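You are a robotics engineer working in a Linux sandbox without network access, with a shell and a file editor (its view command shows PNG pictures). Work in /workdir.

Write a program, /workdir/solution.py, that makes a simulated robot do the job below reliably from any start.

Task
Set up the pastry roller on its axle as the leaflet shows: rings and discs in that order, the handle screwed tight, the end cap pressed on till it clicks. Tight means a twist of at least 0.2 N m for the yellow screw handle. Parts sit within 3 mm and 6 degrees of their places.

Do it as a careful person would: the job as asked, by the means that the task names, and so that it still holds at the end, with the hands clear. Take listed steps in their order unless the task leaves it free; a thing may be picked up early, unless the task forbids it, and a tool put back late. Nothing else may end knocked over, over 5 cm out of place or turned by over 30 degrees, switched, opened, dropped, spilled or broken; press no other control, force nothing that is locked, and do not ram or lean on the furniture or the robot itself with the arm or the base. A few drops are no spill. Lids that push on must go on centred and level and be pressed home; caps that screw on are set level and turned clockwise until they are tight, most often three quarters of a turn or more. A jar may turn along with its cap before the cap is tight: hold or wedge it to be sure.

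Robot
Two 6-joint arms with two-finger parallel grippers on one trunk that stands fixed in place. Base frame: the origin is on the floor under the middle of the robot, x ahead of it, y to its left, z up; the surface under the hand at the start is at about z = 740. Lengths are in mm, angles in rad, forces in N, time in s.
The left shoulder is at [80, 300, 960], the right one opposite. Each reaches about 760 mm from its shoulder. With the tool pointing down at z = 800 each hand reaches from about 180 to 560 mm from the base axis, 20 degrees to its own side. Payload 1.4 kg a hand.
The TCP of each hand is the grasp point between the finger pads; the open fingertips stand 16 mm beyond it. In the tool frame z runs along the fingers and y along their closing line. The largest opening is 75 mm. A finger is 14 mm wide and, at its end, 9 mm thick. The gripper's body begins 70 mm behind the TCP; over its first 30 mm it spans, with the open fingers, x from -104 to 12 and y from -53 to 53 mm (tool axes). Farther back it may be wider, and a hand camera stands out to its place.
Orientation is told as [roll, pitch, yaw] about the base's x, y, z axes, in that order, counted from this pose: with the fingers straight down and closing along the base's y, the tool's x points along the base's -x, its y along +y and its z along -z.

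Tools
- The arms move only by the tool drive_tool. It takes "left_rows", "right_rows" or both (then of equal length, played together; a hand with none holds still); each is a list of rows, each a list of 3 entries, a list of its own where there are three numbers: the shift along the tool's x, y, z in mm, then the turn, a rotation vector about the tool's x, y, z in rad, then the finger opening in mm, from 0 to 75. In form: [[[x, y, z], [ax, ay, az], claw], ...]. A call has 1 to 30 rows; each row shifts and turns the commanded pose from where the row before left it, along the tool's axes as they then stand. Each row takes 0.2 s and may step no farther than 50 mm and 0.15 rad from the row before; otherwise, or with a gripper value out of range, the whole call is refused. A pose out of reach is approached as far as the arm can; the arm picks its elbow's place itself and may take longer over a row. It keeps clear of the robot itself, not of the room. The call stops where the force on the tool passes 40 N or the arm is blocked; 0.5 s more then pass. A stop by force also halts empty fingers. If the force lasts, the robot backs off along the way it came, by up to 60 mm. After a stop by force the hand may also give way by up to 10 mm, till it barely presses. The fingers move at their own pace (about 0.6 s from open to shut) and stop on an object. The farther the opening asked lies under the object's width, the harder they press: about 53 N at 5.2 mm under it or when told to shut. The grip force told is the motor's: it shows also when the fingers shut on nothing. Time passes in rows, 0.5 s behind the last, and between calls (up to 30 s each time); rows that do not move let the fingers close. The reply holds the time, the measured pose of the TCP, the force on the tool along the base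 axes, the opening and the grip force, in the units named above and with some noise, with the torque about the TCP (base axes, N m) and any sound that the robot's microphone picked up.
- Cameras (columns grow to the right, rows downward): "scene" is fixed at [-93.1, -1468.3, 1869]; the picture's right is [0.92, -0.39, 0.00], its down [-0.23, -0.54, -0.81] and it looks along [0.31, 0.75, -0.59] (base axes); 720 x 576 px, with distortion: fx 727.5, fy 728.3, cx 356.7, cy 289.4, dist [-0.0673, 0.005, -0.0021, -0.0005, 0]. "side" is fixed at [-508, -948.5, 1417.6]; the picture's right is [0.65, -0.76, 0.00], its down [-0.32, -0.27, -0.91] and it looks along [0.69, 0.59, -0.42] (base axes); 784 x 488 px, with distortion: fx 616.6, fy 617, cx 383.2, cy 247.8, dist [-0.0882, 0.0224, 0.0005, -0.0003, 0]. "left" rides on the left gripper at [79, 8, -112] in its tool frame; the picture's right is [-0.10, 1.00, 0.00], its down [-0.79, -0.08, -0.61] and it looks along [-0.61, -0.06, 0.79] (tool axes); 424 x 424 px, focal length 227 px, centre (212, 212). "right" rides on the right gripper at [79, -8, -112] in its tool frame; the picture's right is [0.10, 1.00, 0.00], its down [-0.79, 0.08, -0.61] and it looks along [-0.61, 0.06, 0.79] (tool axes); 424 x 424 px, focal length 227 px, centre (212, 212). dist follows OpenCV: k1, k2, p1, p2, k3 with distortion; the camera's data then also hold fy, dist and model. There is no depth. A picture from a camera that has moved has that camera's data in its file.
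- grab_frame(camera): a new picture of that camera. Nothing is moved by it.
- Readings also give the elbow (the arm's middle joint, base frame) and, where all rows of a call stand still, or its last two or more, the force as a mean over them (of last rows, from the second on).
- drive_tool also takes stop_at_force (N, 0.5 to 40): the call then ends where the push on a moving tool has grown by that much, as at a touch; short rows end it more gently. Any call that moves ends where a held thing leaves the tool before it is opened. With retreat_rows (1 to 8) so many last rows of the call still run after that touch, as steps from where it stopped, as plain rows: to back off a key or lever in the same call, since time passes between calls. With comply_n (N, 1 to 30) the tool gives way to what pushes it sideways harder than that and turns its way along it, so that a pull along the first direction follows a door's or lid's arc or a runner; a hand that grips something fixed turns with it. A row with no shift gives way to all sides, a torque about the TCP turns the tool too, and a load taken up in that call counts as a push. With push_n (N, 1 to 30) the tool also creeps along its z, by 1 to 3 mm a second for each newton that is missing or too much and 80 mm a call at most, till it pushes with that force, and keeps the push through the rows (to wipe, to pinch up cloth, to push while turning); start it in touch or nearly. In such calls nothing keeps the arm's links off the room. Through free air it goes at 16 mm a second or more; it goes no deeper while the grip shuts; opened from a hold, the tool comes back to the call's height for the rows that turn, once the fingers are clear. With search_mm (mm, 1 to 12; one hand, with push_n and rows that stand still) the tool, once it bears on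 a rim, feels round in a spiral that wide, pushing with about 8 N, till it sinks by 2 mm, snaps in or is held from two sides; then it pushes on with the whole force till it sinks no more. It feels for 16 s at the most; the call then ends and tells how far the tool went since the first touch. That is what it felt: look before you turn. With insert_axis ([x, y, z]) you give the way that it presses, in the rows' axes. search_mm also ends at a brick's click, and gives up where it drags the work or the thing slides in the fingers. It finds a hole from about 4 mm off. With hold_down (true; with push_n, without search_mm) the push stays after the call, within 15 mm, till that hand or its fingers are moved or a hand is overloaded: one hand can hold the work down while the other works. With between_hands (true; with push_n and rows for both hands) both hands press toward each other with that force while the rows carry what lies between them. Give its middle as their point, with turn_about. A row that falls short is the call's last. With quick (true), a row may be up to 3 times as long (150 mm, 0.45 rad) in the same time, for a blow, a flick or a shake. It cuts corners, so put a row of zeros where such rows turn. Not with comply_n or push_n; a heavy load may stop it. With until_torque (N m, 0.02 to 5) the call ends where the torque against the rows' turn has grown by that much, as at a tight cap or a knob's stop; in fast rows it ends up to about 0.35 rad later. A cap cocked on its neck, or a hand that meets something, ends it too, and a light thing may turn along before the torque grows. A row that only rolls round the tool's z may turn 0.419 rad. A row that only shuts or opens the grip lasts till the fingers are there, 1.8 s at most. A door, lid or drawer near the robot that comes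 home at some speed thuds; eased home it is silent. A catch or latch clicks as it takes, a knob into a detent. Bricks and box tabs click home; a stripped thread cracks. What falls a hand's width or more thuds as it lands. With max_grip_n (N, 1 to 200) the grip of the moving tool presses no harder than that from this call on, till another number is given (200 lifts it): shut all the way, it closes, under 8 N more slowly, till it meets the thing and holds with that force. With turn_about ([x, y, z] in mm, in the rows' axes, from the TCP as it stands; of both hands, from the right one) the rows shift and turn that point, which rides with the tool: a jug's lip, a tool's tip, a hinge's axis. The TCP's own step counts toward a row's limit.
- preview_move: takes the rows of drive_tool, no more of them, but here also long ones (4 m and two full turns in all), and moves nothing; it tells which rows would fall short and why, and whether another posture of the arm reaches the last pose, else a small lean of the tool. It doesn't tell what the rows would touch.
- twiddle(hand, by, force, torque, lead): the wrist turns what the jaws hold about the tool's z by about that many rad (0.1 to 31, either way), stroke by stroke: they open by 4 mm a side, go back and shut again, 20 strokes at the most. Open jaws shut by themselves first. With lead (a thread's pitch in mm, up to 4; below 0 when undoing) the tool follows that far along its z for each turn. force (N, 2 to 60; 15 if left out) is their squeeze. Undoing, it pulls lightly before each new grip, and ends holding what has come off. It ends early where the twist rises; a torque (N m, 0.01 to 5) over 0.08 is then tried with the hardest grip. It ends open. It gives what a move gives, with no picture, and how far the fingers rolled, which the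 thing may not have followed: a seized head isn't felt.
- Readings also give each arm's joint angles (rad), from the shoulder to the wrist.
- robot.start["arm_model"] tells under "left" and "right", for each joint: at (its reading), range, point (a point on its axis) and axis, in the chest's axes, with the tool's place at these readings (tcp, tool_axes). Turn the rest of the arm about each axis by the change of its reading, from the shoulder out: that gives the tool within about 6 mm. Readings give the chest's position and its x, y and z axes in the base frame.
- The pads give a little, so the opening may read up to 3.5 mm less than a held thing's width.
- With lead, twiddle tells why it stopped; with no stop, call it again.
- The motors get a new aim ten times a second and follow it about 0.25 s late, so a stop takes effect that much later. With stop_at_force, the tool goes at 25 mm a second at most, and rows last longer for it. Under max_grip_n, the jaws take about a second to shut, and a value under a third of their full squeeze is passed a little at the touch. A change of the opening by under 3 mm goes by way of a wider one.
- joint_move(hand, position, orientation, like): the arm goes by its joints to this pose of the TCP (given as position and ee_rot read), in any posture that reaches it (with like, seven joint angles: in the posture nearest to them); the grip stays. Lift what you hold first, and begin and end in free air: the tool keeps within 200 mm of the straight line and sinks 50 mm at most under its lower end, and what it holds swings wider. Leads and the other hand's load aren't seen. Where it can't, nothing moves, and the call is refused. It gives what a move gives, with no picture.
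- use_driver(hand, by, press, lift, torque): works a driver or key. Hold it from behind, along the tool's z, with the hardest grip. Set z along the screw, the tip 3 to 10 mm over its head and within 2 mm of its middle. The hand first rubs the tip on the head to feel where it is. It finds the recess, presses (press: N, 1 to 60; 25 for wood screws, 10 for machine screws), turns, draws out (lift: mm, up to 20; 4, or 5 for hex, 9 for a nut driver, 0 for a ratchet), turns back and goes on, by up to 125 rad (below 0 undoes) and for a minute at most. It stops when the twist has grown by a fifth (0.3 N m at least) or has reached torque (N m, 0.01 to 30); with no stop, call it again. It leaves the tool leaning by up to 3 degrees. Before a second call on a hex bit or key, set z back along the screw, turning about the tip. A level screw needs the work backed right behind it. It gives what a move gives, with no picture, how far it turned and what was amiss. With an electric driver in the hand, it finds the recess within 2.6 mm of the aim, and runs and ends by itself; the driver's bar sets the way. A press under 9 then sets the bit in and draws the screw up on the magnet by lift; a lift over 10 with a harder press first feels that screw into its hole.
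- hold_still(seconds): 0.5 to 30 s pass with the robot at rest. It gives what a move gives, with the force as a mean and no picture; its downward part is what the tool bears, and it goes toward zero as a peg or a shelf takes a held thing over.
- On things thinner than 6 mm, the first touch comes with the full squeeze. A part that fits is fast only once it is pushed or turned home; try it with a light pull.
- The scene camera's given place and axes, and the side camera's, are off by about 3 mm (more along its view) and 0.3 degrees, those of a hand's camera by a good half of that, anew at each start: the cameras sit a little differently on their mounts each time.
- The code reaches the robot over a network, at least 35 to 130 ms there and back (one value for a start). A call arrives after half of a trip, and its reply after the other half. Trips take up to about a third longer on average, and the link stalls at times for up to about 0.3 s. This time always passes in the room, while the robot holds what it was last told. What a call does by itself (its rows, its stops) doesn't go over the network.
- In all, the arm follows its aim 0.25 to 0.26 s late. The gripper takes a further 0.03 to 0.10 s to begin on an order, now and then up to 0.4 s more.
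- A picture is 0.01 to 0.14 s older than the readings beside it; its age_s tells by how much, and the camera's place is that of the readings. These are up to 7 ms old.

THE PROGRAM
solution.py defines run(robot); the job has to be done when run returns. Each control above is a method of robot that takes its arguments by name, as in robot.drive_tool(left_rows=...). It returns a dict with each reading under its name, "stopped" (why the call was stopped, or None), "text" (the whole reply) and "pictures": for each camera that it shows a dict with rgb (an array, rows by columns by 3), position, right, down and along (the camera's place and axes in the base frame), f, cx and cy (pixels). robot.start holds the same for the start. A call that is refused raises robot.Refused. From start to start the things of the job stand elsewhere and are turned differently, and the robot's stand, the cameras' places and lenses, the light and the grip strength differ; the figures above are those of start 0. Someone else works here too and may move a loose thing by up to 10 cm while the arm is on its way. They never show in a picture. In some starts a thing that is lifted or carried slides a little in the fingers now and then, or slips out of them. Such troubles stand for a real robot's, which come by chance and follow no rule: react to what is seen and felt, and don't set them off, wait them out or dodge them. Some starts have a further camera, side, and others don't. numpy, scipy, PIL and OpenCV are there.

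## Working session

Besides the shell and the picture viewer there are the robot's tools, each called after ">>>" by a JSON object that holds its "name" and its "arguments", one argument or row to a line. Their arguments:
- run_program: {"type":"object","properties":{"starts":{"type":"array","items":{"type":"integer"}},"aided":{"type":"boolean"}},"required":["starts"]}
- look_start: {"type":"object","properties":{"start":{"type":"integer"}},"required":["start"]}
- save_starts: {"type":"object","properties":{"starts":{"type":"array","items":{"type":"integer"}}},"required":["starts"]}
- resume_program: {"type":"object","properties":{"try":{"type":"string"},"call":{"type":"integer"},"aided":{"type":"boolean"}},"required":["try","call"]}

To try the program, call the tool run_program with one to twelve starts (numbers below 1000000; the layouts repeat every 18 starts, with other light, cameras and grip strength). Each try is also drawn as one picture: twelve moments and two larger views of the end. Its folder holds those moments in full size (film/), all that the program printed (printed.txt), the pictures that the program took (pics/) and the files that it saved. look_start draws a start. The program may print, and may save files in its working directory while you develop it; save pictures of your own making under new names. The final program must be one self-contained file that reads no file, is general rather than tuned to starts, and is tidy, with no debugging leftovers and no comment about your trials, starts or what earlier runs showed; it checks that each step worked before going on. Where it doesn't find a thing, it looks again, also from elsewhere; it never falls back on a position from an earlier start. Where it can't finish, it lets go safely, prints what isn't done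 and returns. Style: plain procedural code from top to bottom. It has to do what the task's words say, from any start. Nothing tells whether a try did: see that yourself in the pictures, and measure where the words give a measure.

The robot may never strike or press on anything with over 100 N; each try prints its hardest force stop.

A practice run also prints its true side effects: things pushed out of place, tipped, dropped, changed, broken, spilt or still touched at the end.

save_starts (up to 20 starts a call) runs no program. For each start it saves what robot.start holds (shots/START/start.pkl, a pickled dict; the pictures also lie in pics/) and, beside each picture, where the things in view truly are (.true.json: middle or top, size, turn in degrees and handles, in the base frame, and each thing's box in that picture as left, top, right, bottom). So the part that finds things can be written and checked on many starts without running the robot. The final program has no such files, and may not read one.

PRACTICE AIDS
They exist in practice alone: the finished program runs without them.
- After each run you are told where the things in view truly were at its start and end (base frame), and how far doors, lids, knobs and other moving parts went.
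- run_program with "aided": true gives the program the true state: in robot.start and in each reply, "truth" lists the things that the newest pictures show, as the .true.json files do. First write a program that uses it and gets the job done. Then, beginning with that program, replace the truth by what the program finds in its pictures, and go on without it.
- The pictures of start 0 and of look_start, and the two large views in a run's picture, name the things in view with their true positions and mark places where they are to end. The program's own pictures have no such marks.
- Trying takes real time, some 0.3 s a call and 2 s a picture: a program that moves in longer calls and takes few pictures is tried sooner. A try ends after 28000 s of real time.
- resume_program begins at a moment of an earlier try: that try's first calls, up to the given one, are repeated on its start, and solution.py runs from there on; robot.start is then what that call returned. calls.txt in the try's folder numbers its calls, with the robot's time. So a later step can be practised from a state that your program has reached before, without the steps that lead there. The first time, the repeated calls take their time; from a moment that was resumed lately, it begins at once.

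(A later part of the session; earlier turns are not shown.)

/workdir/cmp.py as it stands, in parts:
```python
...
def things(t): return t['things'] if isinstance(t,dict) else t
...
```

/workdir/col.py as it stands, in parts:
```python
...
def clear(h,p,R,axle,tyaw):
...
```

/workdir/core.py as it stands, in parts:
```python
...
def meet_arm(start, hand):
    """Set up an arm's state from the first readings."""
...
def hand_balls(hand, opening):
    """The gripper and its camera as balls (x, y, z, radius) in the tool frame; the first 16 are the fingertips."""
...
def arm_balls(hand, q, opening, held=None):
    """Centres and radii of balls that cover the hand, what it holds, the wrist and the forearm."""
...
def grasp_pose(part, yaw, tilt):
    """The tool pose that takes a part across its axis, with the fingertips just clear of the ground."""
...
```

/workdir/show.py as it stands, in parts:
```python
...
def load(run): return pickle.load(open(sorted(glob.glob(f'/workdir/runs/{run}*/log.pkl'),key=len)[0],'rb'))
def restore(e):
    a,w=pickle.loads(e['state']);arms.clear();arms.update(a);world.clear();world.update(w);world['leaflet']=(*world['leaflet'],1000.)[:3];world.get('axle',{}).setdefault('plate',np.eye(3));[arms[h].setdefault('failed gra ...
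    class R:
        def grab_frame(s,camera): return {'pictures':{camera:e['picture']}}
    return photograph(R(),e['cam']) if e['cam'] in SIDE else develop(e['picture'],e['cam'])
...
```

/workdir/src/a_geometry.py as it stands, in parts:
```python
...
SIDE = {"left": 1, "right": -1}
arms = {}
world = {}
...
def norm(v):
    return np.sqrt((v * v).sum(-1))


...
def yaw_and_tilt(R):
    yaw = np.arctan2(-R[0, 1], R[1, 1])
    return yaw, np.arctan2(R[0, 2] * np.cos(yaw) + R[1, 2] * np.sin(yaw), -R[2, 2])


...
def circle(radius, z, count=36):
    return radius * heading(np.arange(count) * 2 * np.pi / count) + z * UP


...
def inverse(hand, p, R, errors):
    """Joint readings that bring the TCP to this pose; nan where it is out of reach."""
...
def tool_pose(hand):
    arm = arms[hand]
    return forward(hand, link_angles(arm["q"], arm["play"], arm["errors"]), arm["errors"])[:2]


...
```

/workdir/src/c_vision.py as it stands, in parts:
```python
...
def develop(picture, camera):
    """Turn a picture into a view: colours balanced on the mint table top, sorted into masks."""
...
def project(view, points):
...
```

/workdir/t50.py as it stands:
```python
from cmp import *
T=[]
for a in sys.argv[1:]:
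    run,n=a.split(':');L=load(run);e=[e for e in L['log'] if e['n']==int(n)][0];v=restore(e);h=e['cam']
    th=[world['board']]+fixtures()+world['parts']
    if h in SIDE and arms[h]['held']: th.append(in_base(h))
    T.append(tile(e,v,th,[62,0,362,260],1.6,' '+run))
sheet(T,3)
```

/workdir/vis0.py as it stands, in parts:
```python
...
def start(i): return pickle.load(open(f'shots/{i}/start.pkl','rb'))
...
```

```bash
cd /workdir && cat cmp.py; awk '/\[151\]/,/\[170\]/' runs/022_start89/say.txt | cut -c1-170
```

```text
from show import *
from s1 import KN
def things(t): return t['things'] if isinstance(t,dict) else t
def gauge(L):
    T=things(L['truth']);c=np.array([x['centre'][:2] for x in T if KN.get(x['name']) in('disc','white') and x['centre'][2]==761]);P=pegs()[:,:2];m=P[np.argmin(norm(P[:,None]-c),0)]
    a=np.angle(((c-c.mean(0))@[1,1j]*np.conj((m-m.mean(0))@[1,1j])).sum());return lambda p:np.r_[about(2,a)[:2,:2]@(p[:2]-m.mean(0))+c.mean(0),p[2]]
if __name__=='__main__':
  L=load(sys.argv[1]);lo,hi=(int(a) for a in sys.argv[2:4])
  for e in L['log']:
    h=e['cam']
    if h not in SIDE or not lo<=e['n']<=hi: continue
    v=restore(e)
    if not arms[h]['held']: continue
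    G=gauge(L);b=in_base(h);C=b['p']+b['R'][:,2]*HEIGHT[b['kind']]/2;T=things(e['truth'])
    t=min((x for x in T if KN.get(x['name'])==b['kind']),key=lambda x:norm(G(C)-x['centre']));A=[x['centre'] for x in things(L['truth']) if 'axle' in x['name']]
    print(e['n'],b['kind'],'est-true',G(C)-t['centre'],'tilt',t['tilt'],'true-axle',np.array(t['centre'])[:2]-A[0][:2] if A else '','est-axle',(C-world['axle']['p'])[:2],'z',t['centre'][2],'axle err',(G(world['axle']['p'])-A[0])[:2] if A else '')
 [151] picture left
  bearing [ 0.3  -0.5  -0.11] [-0.08 -0.35 -0.07] [0.64 0.   0.64 0.9 ] [135]
  refit 15 [0.02 0.09 0.29 0.84 1.85 0.51 0.   0.  ] rms 1.14
  seen green [218.2  314.33 740.  ] [-0.35  0.12  0.  ] [0. 0. 1.] 0.97 True [0.96 0.85 0.97]
   settle [-0.51  0.09  2.28]
   settle [0.63 0.05 2.39]
   settle [-0.27  0.12  2.36]
   settle [-0.25  0.11  2.36]
   settle [-0.28  0.35  2.34]
   settle [-0.56 -0.43  2.08]
   settle [-0.2  -0.05  1.81]
   settle [-0.14 -0.37  1.84]
  grip 46.4 [-1.01 -1.34 -0.34]
 [165] picture left
  hold [-6.   -0.04 17.24] [ 1.36 -0.06  0.91] [0. 0. 0.] 0.88 0.88 46.4
  travel left 2 22.0 [385.86 209.15 804.62]
 [167] picture left
  hold [-4.64 -0.1  18.15] [-0.07  0.08  0.04] [ 0.   -0.01  0.  ] 0.90 0.90 46.4
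  bearing [ 1.01  1.12 -1.47] [-0.35  0.18  0.05] [0.78 0.   0.   0.91] [210]
  refit 16 [-0.42 -0.82  1.34  0.62  0.61 -0.13  0.    0.  ] rms 1.11
 [169] picture left
  hold [-4.72 -0.02 18.19] [-0.04  0.13 -0.05] [ 0.   -0.01  0.  ] 0.86 0.86 46.4
   settle [-0.43 -0.81 -2.  ]
   settle [ 2.1  -0.66 -1.26]
   settle [-0.74  0.23 -1.5 ]
   settle [ 0.16 -0.61 -0.85]
  sink [-0.59 -0.17 -1.55] [-3.   0.9  0.6]
PLAN green [383.92 209.69 756.  ] ('left', np.float64(-0.09736089229662634), np.float64(0.5235987755982988), None)
  travel left 1 22.0 [381.43 209.94 814.33]
 [179] picture left
  bearing [0.12 0.49 0.61] [-0.16  0.34 -0.07] [0.   0.52 0.   0.92] [184]
  refit 17 [-0.14 -0.32 -0.45  0.74 -0.5   0.48 -0.39 -1.77] rms 1.11
  seen green [384.29 209.73 756.  ] [0.38 0.04 0.  ] [0. 0. 1.] 0.98 True [0.99 0.86 0.98]
   settle [-1.2  -0.75  2.37]
   settle [ 0.24 -0.69 -0.12]
  grip 44.8 [ 0.24 -0.69 -0.12]
 [186] picture left
  hold [ 4.74 -0.01 12.52] [ 0.44 -0.38  0.08] [-0.01  0.02  0.01] 0.89 0.89 44.8
  travel left 2 22.0 [435.97 -25.55 976.48]
 [188] picture left
  hold [ 5.19 -0.39 12.61] [-0.14  0.01  0.15] [-0.01 -0.01  0.  ] 0.79 0.79 44.8
  bearing [-1.74  0.64  2.37] [-0.03 -0.4   0.26] [0.   0.59 0.   0.  ] [227]
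  refit 18 [ 0.23 -0.09 -1.99  0.97  1.99 -0.18 -1.56  0.31] rms 1.13
 [190] picture left
  hold [ 5.04 -0.38 12.75] [ 0.06  0.12 -0.04] [-0.01 -0.01  0.01] 0.83 0.83 44.8
   settle [ 1.49  1.37 -4.45]
   settle [ 0.32  1.25 -2.93]
   settle [-0.07  0.45 -1.86]
   settle [-0.41  0.75 -2.03]
   settle [-0.49 -0.34 -0.51]
  sink [-0.35 -0.22  1.92] [ 0.9 -1.1  0.9]
  sink [-0.15  0.24  4.53] [ 0.1 -0.3  0. ]
  stir 1.5 [-3.69  1.12 -6.29] [ 0.8 -1.1 -0.8]
  down 73.20362022022357 [  0.14  -1.39 -66.26] [0.2 0.  0.9]
 [203] picture left
  on axle green [-0.79 -1.27  0.56] [-0.02  0.01  1.  ] 0.89 1
SAVED a_5 at call 203
PLAN disc [324.12 148.21 756.  ] ('left', np.float64(-0.5037692482958476), np.float64(0.5235987755982988), None)
  travel left 1 22.0 [321.94 149.41 811.86]
 [205] picture left
  bearing [-0.04  0.5   0.15] [0.04 0.12 0.08] [0.98 0.3  0.92 0.97] [310]
  refit 19 [-0.01 -0.69 -0.23 -0.52 -0.56 -0.66  0.    0.  ] rms 1.10
  seen disc [323.98 147.49 756.  ] [-0.14 -0.72  0.  ] [0. 0. 1.] 0.96 True [0.97 0.84 0.96]
   settle [-0.2  -0.88  2.95]
   settle [-0.86  0.03 -0.21]
  grip 49.8 [-0.06  0.4  -0.3 ]
 [212] picture left
  hold [ 2.93  0.   10.5 ] [-0.32  0.05 -0.01] [ 0.   -0.01 -0.  ] 0.98 0.98 49.8
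  travel left 2 22.0 [435.57 -25.04 973.4 ]
 [214] picture left
  hold [ 2.62  0.05 10.5 ] [-0.05  0.07  0.13] [ 0.  0. -0.] 0.86 0.86 49.8
  bearing [-0.75  0.14  0.07] [-0.07 -0.17  0.66] [0.   0.52 0.  ] [226]
 [216] picture left
  hold [ 2.57  0.12 10.63] [-0.02  0.    0.05] [ 0.  0. -0.] 0.88 0.88 49.7
   settle [-0.47  0.25 -0.34]
  sink [ 1.16 -0.21  1.23] [ 3.4 -3.4  1.4]
  sink [-0.36 -0.   -0.73] [ 1.3 -1.9  0.8]
  down 52.169842094248224 [  0.08  -0.05 -50.73] [0.3 0.2 0.7]
 [224] picture left
  on axle disc [ 0.13  0.28 -0.06] [-0.02  0.01  1.  ] 0.87 1
SAVED a_6 at call 224
PLAN blue [539.51 114.68 740.  ] ('left', np.float64(-0.3687843838032157), np.float64(0.5235987755982988), None)
  travel left 3 22.0 [537.18 115.59 803.86]
 [226] picture left
  bearing [0. 0. 0.] [0. 0. 0.] [0. 0. 0.] [0]
  seen blue [539.16 113.87 740.  ] [-0.35 -0.82  0.  ] [0. 0. 1.] 0.96 True [0.97 0.82 0.96]
   settle [0.34 0.29 2.04]
   settle [0.58 0.56 0.31]
  grip 43.6 [ 0.51 -1.   -0.38]
 [233] picture left
  hold [ 7.89 -0.01 16.79] [-0.59 -0.02 -0.09] [-0.    0.01  0.  ] 0.77 0.77 43.6
  travel left 2 22.0 [436.06 -25.68 981.1 ]
 [235] picture left
  hold [ 7.3  -0.03 16.7 ] [-0.16  0.16  0.02] [ 0.01 -0.01 -0.  ] 0.75 0.75 43.6
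  bearing [-0.21  0.43  2.13] [ 0.14  0.11 -0.05] [0.   0.59 0.  ] [258]
  refit 20 [ 0.03 -0.06 -2.19 -0.46  0.02  0.02 -0.26  0.86] rms 1.09
 [237] picture left
  hold [ 7.14  0.13 16.73] [-0.14  0.15  0.08] [ 0.01 -0.   -0.  ] 0.74 0.74 43.6
   settle [-0.59 -0.56  1.96]
   settle [ 0.07  1.13 -1.86]
   settle [ 0.2   1.12 -1.26]
   settle [0.76 0.63 0.09]
  sink [ 0.59 -1.37  4.64] [ 0.9 -0.4  0. ]
  stir 2 [ -2.59   1.24 -10.91] [ 0.9 -1.2  0.3]
  sink [-0.61 -0.77 -1.01] [ 3.7 -3.   0.8]
  down 49.0 [  0.1   -0.93 -46.66] [-0.2 -0.2  0. ]
 [249] picture left
  on axle blue [ 0.39 -0.59  0.49] [-0.02  0.    1.  ] 0.88 1
SAVED a_7 at call 249
PLAN disc [202.   146.33 756.  ] ('left', np.float64(0.012736796523917349), np.float64(-0.17453292519943295), array([383.92, 209.69, 756.  ]))
  travel left 1 22.0 [202.87 146.34 811.3 ]
 [251] picture left
  bearing [ 0.07  0.85 -0.84] [-0.28 -0.27  0.13] [0.56 0.   0.69] [160]
  refit 21 [ 0.02 -0.27  0.41  0.05  1.34 -0.68  0.    0.  ] rms 1.07
  seen disc [201.85 146.02 756.  ] [-0.15 -0.31  0.  ] [0. 0. 1.] 0.80 True [0.69 0.67 0.8 ]
   settle [-0.06  0.41  1.48]
   settle [-0.63  0.44  0.05]
  grip 51.9 [ 0.11 -0.07 -0.23]
 [258] picture left
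  hold [-0.8   0.   10.09] [-0.03  0.05  0.1 ] [ 0.   -0.01  0.  ] 0.88 0.88 51.9
  travel left 2 22.0 [384.87 209.44 796.17]
 [260] picture left
  hold [-0.82  0.05 10.19] [ 0.01  0.03 -0.04] [ 0.   -0.01  0.  ] 0.92 0.92 51.9
  bearing [ 0.43 -0.55 -0.52] [-0.17  0.02  0.18] [0.89 0.  ] [82]
  refit 22 [-0.12  0.05  0.93  1.97  0.63 -1.13  0.    0.  ] rms 1.06
 [262] picture left
  hold [-0.81  0.08 10.15] [ 0.05  0.02 -0.09] [ 0.   -0.01  0.  ] 0.93 0.93 51.9
   settle [-0.6  -0.27  0.63]
  sink [-0.35  0.11 -0.33] [-1.6  1.2  1.9]
PLAN disc [383.92 209.69 756.  ] ('left', np.float64(0.2617993877991495), np.float64(0.5235987755982988), None)
  travel left 1 22.0 [381.5  209.05 811.86]
 [269] picture left
  bearing [0. 0. 0.] [0. 0. 0.] [0. 0.] [0]
  seen disc [384.64 210.52 756.  ] [0.73 0.83 0.  ] [0. 0. 1.] 0.96 True [0.97 0.84 0.96]
   settle [-0.36  0.21  2.64]
   settle [-0.36  0.23 -0.34]
  grip 49.8 [-0.1   0.07 -0.32]
 [276] picture left
  hold [ 3.05 -0.02 10.41] [ 0.18 -0.05  0.11] [ 0.01  0.   -0.  ] 0.93 0.93 49.8
  travel left 2 22.0 [436.05 -25.47 973.73]
 [278] picture left
  hold [ 3.23 -0.06 10.51] [ 0.17  0.07 -0.19] [ 0. -0. -0.] 0.92 0.92 49.8
  bearing [-0.33 -0.29  0.17] [0.11 0.   0.55] [0.   0.52] [269]
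 [280] picture left
  hold [ 3.4   0.01 10.32] [ 0.01  0.05 -0.09] [-0. -0.  0.] 0.88 0.88 49.8
   settle [ 0.78 -0.72  0.29]
   settle [ 0.5   0.73 -3.19]
   settle [-0.49  2.03 -3.73]
   settle [ 0.78 -0.93  2.12]
   settle [ 0.04 -1.29  1.19]
   settle [-0.7  -0.31 -0.82]
  sink [-0.99  0.07  0.26] [ 2.2 -2.4  0.4]
  sink [-0.49 -0.05  1.14] [ 0.1 -0.7  1.2]
  down 24.214054442039355 [ -0.49  -0.05 -22.86] [ 0.1 -0.7  1.2]
 [292] picture left
  on axle disc [-0.06 -0.48  0.09] [-0.02  0.02  1.  ] 0.84 1
SAVED a_8 at call 292
PLAN white [321.94 269.4  756.  ] ('left', np.float64(-0.6398984064184103), np.float64(0.5235987755982988), None)
  travel left 2 22.0 [319.94 270.89 816.86]
 [294] picture left
  bearing [-0.4  -0.96  0.83] [0.23 0.19 0.11] [0.7 0. ] [222]
  refit 23 [ 0.32  1.09 -0.16 -0.16 -0.97 -0.34  0.    0.  ] rms 1.05
  seen white [320.43 275.19 760.49] [-1.51  5.79  4.49] [-0.18  0.43  0.89] 0.82 False [0.94 0.82 0.38]
PLAN white [320.43 275.19 760.49] ('left', np.float64(0.9522116546782644), np.float64(0.5235987755982988), None)
  travel left 3 22.0 [315.51 281.23 822.62]
 [297] picture left
  bearing [0. 0. 0.] [0. 0. 0.] [0. 0.] [0]
  seen white [317.74 272.61 760.74] [-2.69 -2.57  0.25] [-0.26  0.28  0.92] 0.60 False [0.84 0.6  0.3 ]
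PLAN white [317.74 272.61 760.74] ('left', np.float64(-0.9785216677897675), np.float64(0.5235987755982988), None)
  travel left 3 22.0 [314.02 277.15 813.41]
 [300] picture left
  bearing [ 0.55 -2.15 -0.27] [0.12 0.21 0.09] [0.58 0.21] [249]
  refit 24 [-0.43  2.69 -1.11 -1.1  -1.34 -0.46  0.    0.  ] rms 1.07
  seen white [320.34 275.36 760.33] [ 2.6   2.74 -0.41] [-0.18  0.41  0.89] 0.80 False [0.98 0.8  0.17]
PLAN white [320.34 275.36 760.33] ('left', np.float64(-1.3161043738452256), np.float64(0.4363323129985824), None)
  travel left 2 22.0 [318.19 281.12 812.91]
 [302] picture left
  bearing [ 1.84 -0.89 -1.88] [-0.14  0.21 -0.21] [0.39 0.23] [207]
  refit 25 [-1.12  1.29  0.1  -0.88 -0.78 -0.03  0.    0.  ] rms 1.07
  seen white [320.88 275.36 760.35] [0.54 0.01 0.01] [-0.18  0.41  0.89] 0.81 False [0.94 0.81 0.18]
   settle [-0.54  0.28  2.11]
   settle [ 0.47 -0.76  0.97]
  grip 53.3 [ 0.43 -1.29  0.74]
 [309] picture left
  hold [3.53 0.02 8.93] [0.64 0.15 0.44] [-0.  0.  0.] 0.83 0.83 53.3
  travel left 2 22.0 [437.58 -26.97 973.25]
 [311] picture left
  hold [4.17 0.17 9.37] [ 0.07 -0.01  0.18] [ 0.01 -0.   -0.  ] 0.74 0.74 53.3
  bearing [-0.91  0.87  1.41] [-0.04 -0.19  0.09] [0.   0.51] [267]
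 [313] picture left
  hold [4.24 0.16 9.55] [ 0.02  0.   -0.03] [-0. -0.  0.] 0.76 0.76 53.3
   settle [ 0.44 -1.34  4.33]
   settle [ 0.73 -0.3   0.05]
  sink [-0.72  0.99 -7.45] [ 2.3 -1.8 -0.4]
  sink [-0.29  1.13 -0.94] [ 2.4 -2.3  3. ]
  down 13.970747550959686 [ -0.29   1.13 -22.94] [ 2.4 -2.3  3. ]
 [321] picture left
  on axle white [0.12 0.18 1.  ] [ 0.   -0.01  1.  ] 0.72 7
SAVED a_9 at call 321
PLAN handle [573.09 -65.09 740.  ] ('right', np.float64(0.5046149744910456), np.float64(0.6108652381980153), None)
  travel left 1 22.0 [ 208.22  472.31 1072.82]
PLAN handle [573.09 -65.09 740.  ] ('right', np.float64(0.5046149744910456), np.float64(0.6108652381980153), None)
  travel right 2 22.0 [570.58 -66.47 825.1 ]
 [326] picture right
  bearing [0. 0. 0.] [0. 0. 0.] [0. 0.] [0]
  seen handle [571.43 -62.7  740.  ] [-1.66  2.39  0.  ] [0. 0. 1.] 0.92 True [0.97 0.85 0.92]
   settle [-0.29  1.28  2.68]
   settle [-1.29 -0.64 -1.35]
   settle [1.2  0.78 0.17]
  grip 23.0 [1.34 0.48 0.16]
 [334] picture right
  hold [21.99  0.05 33.74] [-0.97  0.05  1.3 ] [ 0.  0. -0.] 0.92 0.92 23.0
  travel right 3 22.0 [ 438.19  -29.84 1003.76]
 [337] picture right
  hold [21.02  0.1  35.04] [-0.25  0.11  0.43] [ 0. -0. -0.] 0.90 0.90 23.0
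  bearing [ 0.58 -0.02  3.39] [-0.26 -0.05  0.  ] [0.83 0.61] [409]
  refit 17 [-0.62  0.04 -3.83  0.72  0.26  0.43 -2.7  -0.29] rms 0.81
 [339] picture right
  hold [20.77  0.21 35.48] [-0.25  0.03  0.42] [-0.  0.  0.] 0.93 0.93 23.0
   settle [ 0.1  -0.03 -2.05]
   settle [-0.94  0.03  1.43]
   settle [0.21 0.47 0.65]
  sink [0.59 1.32 1.62] [3.4 1.2 1.9]
  thread False [ 2.27 -0.33 -7.66] [-2.5 -4.2  0.1] [-0.01 -0.2   0.04]
 [345] picture right
  hold [20.52  0.24 35.89] [ 0.06 -0.03  0.1 ] [ 0.  0. -0.] 0.90 0.90 23.0
   settle [-2.16  1.07  2.21]
   settle [0.04 1.1  0.74]
  stroke 2 [ 1.21 -0.78  0.26] [-2.5 -4.1  2.1] [-0.06 -0.04  0.05] 23.1
   settle [-0.61  0.01  1.14]
  stroke 3 [0.55 0.61 0.68] [-2.9 -2.9  1.9] [ 0.01 -0.01  0.01] 22.7
   settle [-0.05  0.85  0.33]
  stroke 4 [-0.02  0.54 -1.06] [-4.  -4.1  1.3] [ 0.02 -0.05  0.06] 23.0
   settle [ 0.01  0.02 -0.33]
  stroke 5 [ 1.5   1.24 -0.95] [ 0.5 -0.7  2.8] [ 0.05 -0.07  0.07] 22.9
   settle [-0.32 -0.63  0.23]
  stroke 6 [-0.13  1.13 -1.4 ] [-3.1 -2.1  2.2] [ 0.01 -0.04  0.04] 23.3
   settle [-0.17  0.78 -0.13]
  stroke 7 [ 1.76  0.77 -1.45] [-3.5 -4.1  2.6] [ 0.03 -0.07  0.08] 23.2
   settle [0.45 0.04 0.33]
  stroke 8 [ 0.78  1.31 -1.39] [-3.8 -5.   1.5] [ 0.08 -0.05  0.07] 23.1
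   settle [-0.47  0.69 -0.84]
  stroke 9 [ 1.72  0.99 -1.  ] [-3.1 -4.1  1.5] [ 0.07 -0.11  0.06] 23.4
   settle [-0.62  0.14  0.17]
  stroke 10 [ 0.62  1.64 -0.87] [-2.9 -3.1  0.6] [ 0.06 -0.12  0.04] 23.4
   settle [ 0.88 -0.67  0.81]
  stroke 11 [ 0.47  1.49 -0.27] [-2.4 -4.   2.5] [ 0.03 -0.09  0.06] 23.0
   settle [-1.27  0.87  0.27]
   settle [2.14 0.44 0.18]
   settle [ 0.86  0.51 -3.21]
   settle [-1.99 -1.36 -2.26]
   settle [ 0.4  -0.62 -0.66]
  stroke 12 [-0.09  1.06 -1.51] [ 0.8 -0.5  2.3] [-0.02 -0.07  0.09] 23.2
   settle [-1.51  0.43  3.55]
   settle [0.65 0.04 0.64]
  stroke 13 [1.07 0.81 0.79] [-2.8 -3.7  1.9] [-0.01 -0.09  0.05] 23.4
   settle [0.23 0.14 1.24]
  stroke 14 [ 1.31  0.79 -0.98] [-3.9 -2.8  2.3] [ 0.05 -0.11  0.04] 23.0
   settle [-1.58  0.8  -1.58]
   settle [ 0.41 -0.96 -0.12]
  stroke 15 [ 0.04  2.45 -1.22] [-2.9 -2.6  1.4] [ 0.01 -0.02  0.08] 23.3
   settle [-0.74  1.71 -0.87]
   settle [0.92 1.41 0.83]
   settle [ 0.43 -0.41 -1.19]
  stroke 16 [ 1.16  2.5  -2.08] [ 0.  -0.4  1.7] [ 0.04 -0.16  0.04] 23.5
   settle [ 0.24 -0.78  1.28]
  stroke 17 [0.86 1.1  0.25] [-3.4 -4.2  1.9] [ 0.05 -0.11  0.09] 23.1
   settle [-0.93 -0.51  0.79]
  stroke 18 [ 1.42  1.86 -0.52] [-2.7 -3.   2.7] [ 0.1  -0.09  0.1 ] 23.6
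   settle [ 0.35 -0.38 -0.49]
 [444] NOTE ['stopped in row 7 (right hand): the torque grew by the amount asked; the commanded pose is now the measured one']
  twist 0.27 0.06
 [447] NOTE ['stopped in row 3 (right hand): the torque grew by the amount asked; the commanded pose is now the measured one']
  twist 0.56 0.06
 [453] picture right
  on axle handle [ 0.48  0.61 -0.97] [-0.01 -0.01  1.  ] 0.96 1
SAVED a_10 at call 453
PLAN cap [412.94 288.13 740.  ] ('left', np.float64(-0.03361296445808394), np.float64(0.5235987755982988), None)
  travel right 1 22.0 [ 205.86 -455.42 1070.01]
PLAN cap [412.94 288.13 740.  ] ('left', np.float64(-0.03361296445808394), np.float64(0.5235987755982988), None)
  travel left 1 22.0 [410.44 288.22 803.86]
 [457] picture left
  bearing [0. 0. 0.] [0. 0. 0.] [0. 0.] [0]
  seen cap [411.41 289.48 740.  ] [-1.53  1.35  0.  ] [0. 0. 1.] 1.00 True [0.79 0.88 1.  ]
   settle [0.22 1.3  3.14]
   settle [-1.46  0.04 -0.31]
  grip 27.0 [ 0.2  -0.63 -0.05]
 [464] picture left
  hold [ 7.53 -0.   17.38] [-0.31 -0.04 -0.39] [-0. -0.  0.] 0.90 0.90 27.0
  travel left 2 22.0 [ 435.72  -26.39 1032.32]
 [466] picture left
  hold [ 7.22 -0.04 16.99] [ 0.1  -0.08 -0.03] [-0.    0.01  0.  ] 0.84 0.84 27.0
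  bearing [-1.68 -1.55  0.56] [ 0.07 -0.12  1.98] [0.   0.39] [170]
```

```bash
cd /workdir && cat > t52.py <<'E'
from cmp import *
L=load('022_start89')
for e in L['log']:
    if e['n'] in (151,165,167):
        v=restore(e);print(e['n'],tool_pose('left')[0],np.degrees(yaw_and_tilt(tool_pose('left')[1])))
        for x in things(e['truth']): print('  ',x['name'],x['centre'],x.get('tilt'))
e=[e for e in L['log'] if e['n']==151][0];restore(e)
part=min(world['parts'],key=lambda p:norm(p['p']-[218,314,740]))
yaw,tilt=yaw_and_tilt(tool_pose('left')[1]);p,R=grasp_pose(part,yaw,tilt)
q=inverse('left',p,R,arms['left']['errors']);c,r=arm_balls('left',q,68)
w=min(world['parts'],key=lambda p:norm(p['p']-[321,269,756]));print(w['p'],p)
room=np.hypot(np.maximum(norm((c-w['p'])[:,:2])-28,0),np.maximum(c[:,2]-766,0))-r
B=hand_balls('left',68)
for i in np.argsort(room)[:6]: print(i,room[i],c[i],B[i] if i<len(B) else '')
print('white in tool',((w['p']+circle(28,10,12))-p)@R)
for n,name,kw,text in L['calls']:
    if 150<=n<=165: print(n,name,[l for l in text.split('\n') if l.startswith('left_position') or l.startswith('left_wrist') or l.startswith('left_width') or l.startswith('left_ft')])
E
python3 t52.py; grep -n "PLAN green" runs/022_start89/say.txt; python3 t50.py 022_start89:151 022_start89:165 022_start89:167; ls runs/022_start89/film | head -20
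```

```text
151 [219.3 313.2 803.4] [ 14.7 -20.3]
   white guide ring [438.0, -32.0, 819.0] 0
   yellow fluted disc [201.0, 141.0, 761.0] 0
   orange ribbed ring [439.0, -31.0, 843.0] 0
   yellow fluted disc [323.0, 144.0, 761.0] 0
   green dotted ring [217.0, 309.0, 749.0] 0
   yellow fluted disc [438.0, -31.0, 857.0] 0
   blue grooved ring [538.0, 111.0, 749.0] 0
   yellow fluted disc [439.0, -31.0, 829.0] 0
   white guide ring [321.0, 265.0, 761.0] 0
   yellow screw handle [573.0, -65.0, 772.0] 0
   black end cap [409.0, 285.0, 749.0] 0
   brown cocoa cookie [140.0, 366.0, 757.0] 0
   yellow pineapple cookie [93.0, 320.0, 757.0] 0
   long cookie tray [117.0, 390.0, 744.0] 0
   yellow pineapple cookie [233.0, 460.0, 757.0] 0
   white sugar cookie [93.0, 413.0, 757.0] 0
165 [224.6 314.7 787.3] [ 15.2 -18.8]
   white guide ring [438.0, -32.0, 819.0] 0
   yellow fluted disc [202.0, 141.0, 761.0] 0
   orange ribbed ring [439.0, -31.0, 843.0] 0
   yellow fluted disc [323.0, 143.0, 761.0] 0
   green dotted ring [221.0, 309.0, 778.0] 1
   yellow fluted disc [438.0, -31.0, 857.0] 0
   blue grooved ring [538.0, 111.0, 749.0] 0
   yellow fluted disc [439.0, -31.0, 829.0] 0
   white guide ring [319.0, 271.0, 764.0] 25
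   yellow screw handle [573.0, -65.0, 772.0] 0
   black end cap [409.0, 285.0, 749.0] 0
   brown cocoa cookie [140.0, 366.0, 757.0] 0
   yellow pineapple cookie [93.0, 320.0, 757.0] 0
   long cookie tray [117.0, 390.0, 744.0] 0
   yellow pineapple cookie [233.0, 460.0, 757.0] 0
   white sugar cookie [93.0, 413.0, 757.0] 0
167 [390.6 209.7 792.5] [-15.4 -19.5]
   white guide ring [438.0, -32.0, 819.0] 0
   yellow fluted disc [202.0, 141.0, 761.0] 0
   orange ribbed ring [439.0, -31.0, 843.0] 0
   yellow fluted disc [323.0, 143.0, 761.0] 0
   green dotted ring [389.0, 206.0, 783.0] 1
   yellow fluted disc [438.0, -31.0, 857.0] 0
   blue grooved ring [538.0, 111.0, 749.0] 0
   yellow fluted disc [439.0, -31.0, 829.0] 0
   white guide ring [319.0, 271.0, 764.0] 25
   yellow screw handle [573.0, -65.0, 772.0] 0
   black end cap [409.0, 285.0, 749.0] 0
   wooden peg board [323.0, 143.0, 751.0] 0
   leaflet [560.0, 378.0, 873.0] 0
   roller axle [438.0, -31.0, 844.0] 0
   brown cocoa cookie [140.0, 366.0, 757.0] 0
   yellow pineapple cookie [233.0, 460.0, 757.0] 0
[321.9 269.4 756. ] [220.2 314.7 758.6]
36 8.254175961786757 [338.6 298.3 786.1] [-94.  -46.  -64.   12.5]
28 10.701482871341963 [291.3 286.8 787. ] [-48.  -45.  -48.   11.5]
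38 14.207544251935701 [321.2 293.7 792.7] [-74.8 -46.  -64.   12.5]
22 16.368153586595156 [273.1 284.1 777.8] [-34.  -43.  -33.    9.5]
40 20.859798633188348 [303.8 289.1 799.4] [-55.6 -46.  -64.   12.5]
30 21.725928545208212 [276.2 282.8 792.8] [-31.3 -45.  -48.   11.5]
white in tool [[-104.3  -76.8  -46.4]
 [-104.2  -62.3  -46.4]
 [ -97.4  -49.8  -43.9]
 [ -85.6  -42.6  -39.5]
 [ -72.   -42.6  -34.5]
 [ -60.3  -49.9  -30.2]
 [ -53.5  -62.5  -27.7]
 [ -53.6  -77.   -27.7]
 [ -60.4  -89.5  -30.2]
 [ -72.2  -96.7  -34.6]
 [ -85.8  -96.7  -39.6]
 [ -97.6  -89.4  -43.9]]
150 drive_tool ['left_position: [219.1, 306.4, 809.7]', 'left_wrist_force: [-1.9, 0.0, -0.2]', 'left_ft_torque: [0.02, -0.01, 0.01]', 'left_width: 67.5']
151 grab_frame []
152 drive_tool ['left_position: [217.0, 307.7, 785.2]', 'left_wrist_force: [1.0, -0.9, 1.7]', 'left_ft_torque: [0.0, 0.04, 0.01]', 'left_width: 67.5']
153 drive_tool ['left_position: [218.0, 308.3, 766.9]', 'left_wrist_force: [-1.1, -1.7, 2.7]', 'left_ft_torque: [-0.07, -0.14, 0.05]', 'left_width: 67.5']
154 drive_tool ['left_position: [218.7, 307.2, 766.8]', 'left_wrist_force: [0.0, 0.8, 1.8]', 'left_ft_torque: [-0.07, -0.26, -0.03]', 'left_width: 67.5']
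155 drive_tool ['left_position: [218.6, 307.6, 766.7]', 'left_wrist_force: [0.2, 0.4, 5.3]', 'left_ft_torque: [-0.16, -0.47, 0.14]', 'left_width: 67.4']
156 drive_tool ['left_position: [218.5, 307.5, 766.6]', 'left_wrist_force: [-0.4, 0.9, 5.8]', 'left_ft_torque: [-0.16, -0.56, 0.15]', 'left_width: 67.4']
157 drive_tool ['left_position: [218.5, 307.5, 766.6]', 'left_wrist_force: [-1.5, 1.2, 8.4]', 'left_ft_torque: [-0.2, -0.81, 0.07]', 'left_width: 67.4']
158 drive_tool ['left_position: [218.6, 307.0, 766.5]', 'left_wrist_force: [-1.3, 1.1, 8.5]', 'left_ft_torque: [-0.23, -0.98, 0.19]', 'left_width: 67.4']
159 drive_tool ['left_position: [218.6, 307.2, 766.4]', 'left_wrist_force: [-0.2, 2.7, 11.0]', 'left_ft_torque: [-0.27, -1.01, 0.2]', 'left_width: 67.4']
160 drive_tool ['left_position: [218.7, 307.2, 766.3]', 'left_wrist_force: [-1.0, 2.1, 11.4]', 'left_ft_torque: [-0.31, -1.09, 0.23]', 'left_width: 67.4']
161 drive_tool ['left_position: [218.8, 307.4, 766.4]', 'left_wrist_force: [-0.9, 2.8, 13.2]', 'left_ft_torque: [-0.36, -1.23, 0.28]', 'left_width: 67.4']
162 drive_tool ['left_position: [217.9, 306.0, 764.5]', 'left_wrist_force: [0.7, 0.4, 9.9]', 'left_ft_torque: [-0.04, -0.32, 0.1]', 'left_width: 46.4']
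163 drive_tool ['left_position: [222.2, 308.0, 768.0]', 'left_wrist_force: [1.8, 0.2, -1.7]', 'left_ft_torque: [0.02, -0.06, 0.05]', 'left_width: 46.4']
164 drive_tool ['left_position: [223.3, 308.0, 792.9]', 'left_wrist_force: [0.6, -0.2, -1.7]', 'left_ft_torque: [-0.01, -0.03, 0.01]', 'left_width: 46.4']
165 grab_frame []
327:PLAN green [218.55 314.21 740.  ] ('left', np.float64(0.2639227367003406), np.float64(-0.3490658503988659), array([383.92, 209.69, 756.  ]))
356:PLAN green [383.92 209.69 756.  ] ('left', np.float64(-0.09736089229662634), np.float64(0.5235987755982988), None)
00_0s.png
01_37s.png
02_74s.png
03_127s.png
04_166s.png
05_220s.png
06_308s.png
07_385s.png
08_477s.png
09_595s.png
10_776s.png
11_927s.png
```

View /workdir/v/a.png

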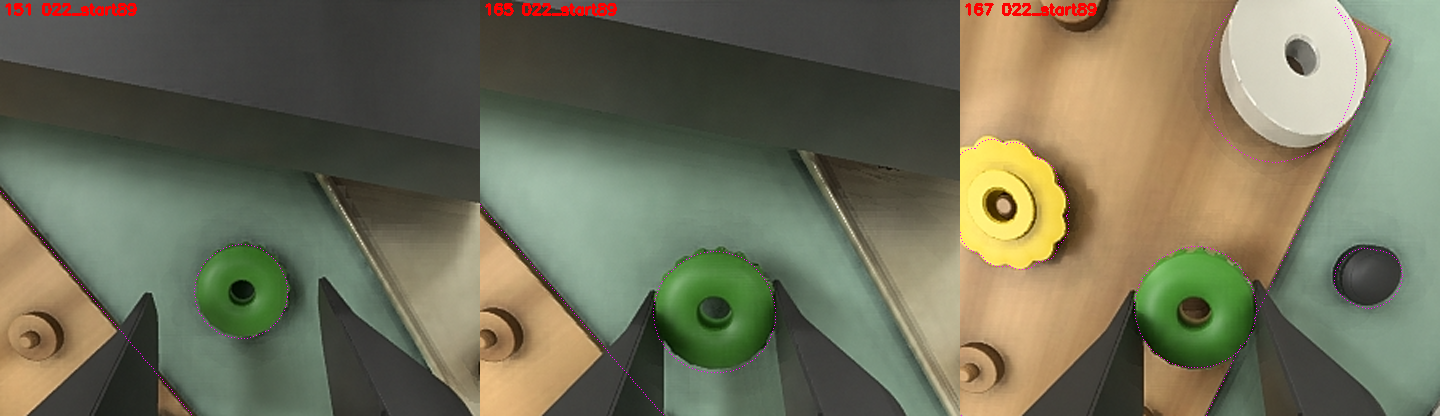

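```bash
cd /workdir && cat show.py; ls shots | head -40; cat > t53.py <<'E'
from cmp import *
T=[]
import glob
for s in sorted(glob.glob('shots/*/start.pkl'))[:6]:
    st=pickle.load(open(s,'rb'));world.clear();world['heard']=''
    for h in SIDE: meet_arm(st,h)
    cam='side' if 'side' in st['pictures'] else 'scene'
    v=develop(st['pictures'][cam],cam);h='right'
    p,R=tool_pose(h);u=project(v,(p+R@[-40,0,-50])[None])[0];x,y=np.int32(u);S=7;W=45
    im=cv2.resize(st['pictures'][cam]['rgb'][y-W:y+W,x-W:x+W],None,fx=S,fy=S,interpolation=cv2.INTER_CUBIC)
    im=np.uint8(255*(im/255.)**0.6).copy()
    for b in hand_balls(h,75):
        c=(project(v,(p+R@b[:3])[None])[0]-[x-W,y-W]+.5)*S
        cv2.circle(im,tuple(np.int32(c)),2,(255,0,0) if b[1]<0 else (0,0,255),-1)
    T.append(im)
cv2.imwrite('v/a.png',np.vstack([np.hstack(T[:3]),np.hstack(T[3:6])])[...,::-1])
E
python3 t53.py
```

```text
# show.py run n1,n2,.. [x0,y0,x1,y1] [scale] [cols] [raw]
from core import *
import pickle,sys,glob
def load(run): return pickle.load(open(sorted(glob.glob(f'/workdir/runs/{run}*/log.pkl'),key=len)[0],'rb'))
def restore(e):
    a,w=pickle.loads(e['state']);arms.clear();arms.update(a);world.clear();world.update(w);world['leaflet']=(*world['leaflet'],1000.)[:3];world.get('axle',{}).setdefault('plate',np.eye(3));[arms[h].setdefault('failed grasps',[]) for h in arms]
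    class R:
        def grab_frame(s,camera): return {'pictures':{camera:e['picture']}}
    return photograph(R(),e['cam']) if e['cam'] in SIDE else develop(e['picture'],e['cam'])
def tile(e,v,things,box,sc,label=''):
    x0,y0,x1,y1=box;im=cv2.resize(e['picture']['rgb'][y0:y1,x0:x1,::-1],None,fx=sc,fy=sc,interpolation=cv2.INTER_CUBIC)
    for P,n in (visible_outlines({**v,"in_front":[]},things,[]).values() if things else []):
        for u in (project(v,P)-[x0,y0]+.5)*sc: cv2.circle(im,(int(u[0]),int(u[1])),1 if sc>2.5 else 0,(255,0,255),-1)
    cv2.putText(im,str(e['n'])+label,(3,14),0,.5,(0,0,255),2);return im
def sheet(T,cols,name='v/a.png'):
    T=T+[0*T[0]]*(-len(T)%cols);cv2.imwrite('/workdir/'+name,np.vstack([np.hstack(T[i:i+cols]) for i in range(0,len(T),cols)]))
if __name__=='__main__':
    L=load(sys.argv[1]);ns=list(map(int,sys.argv[2].split(',')));a=sys.argv[3:]+[None]*4
    box=list(map(int,a[0].split(','))) if a[0] else [0,0,424,300];sc=float(a[1] or 1);T=[]
    for e in L['log']:
        if e['n'] in ns:
            v=restore(e);h=e['cam'];th=[world['board']]+fixtures()+world['parts']
            if h in SIDE and arms[h]['held']: th.append(in_base(h))
            T.append(tile(e,v,[] if a[3] else th,box,sc))
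    sheet(T,int(a[2] or 3))
0
1
10
11
12
13
14
15
16
17
2
3
4
5
6
7
8
9
```

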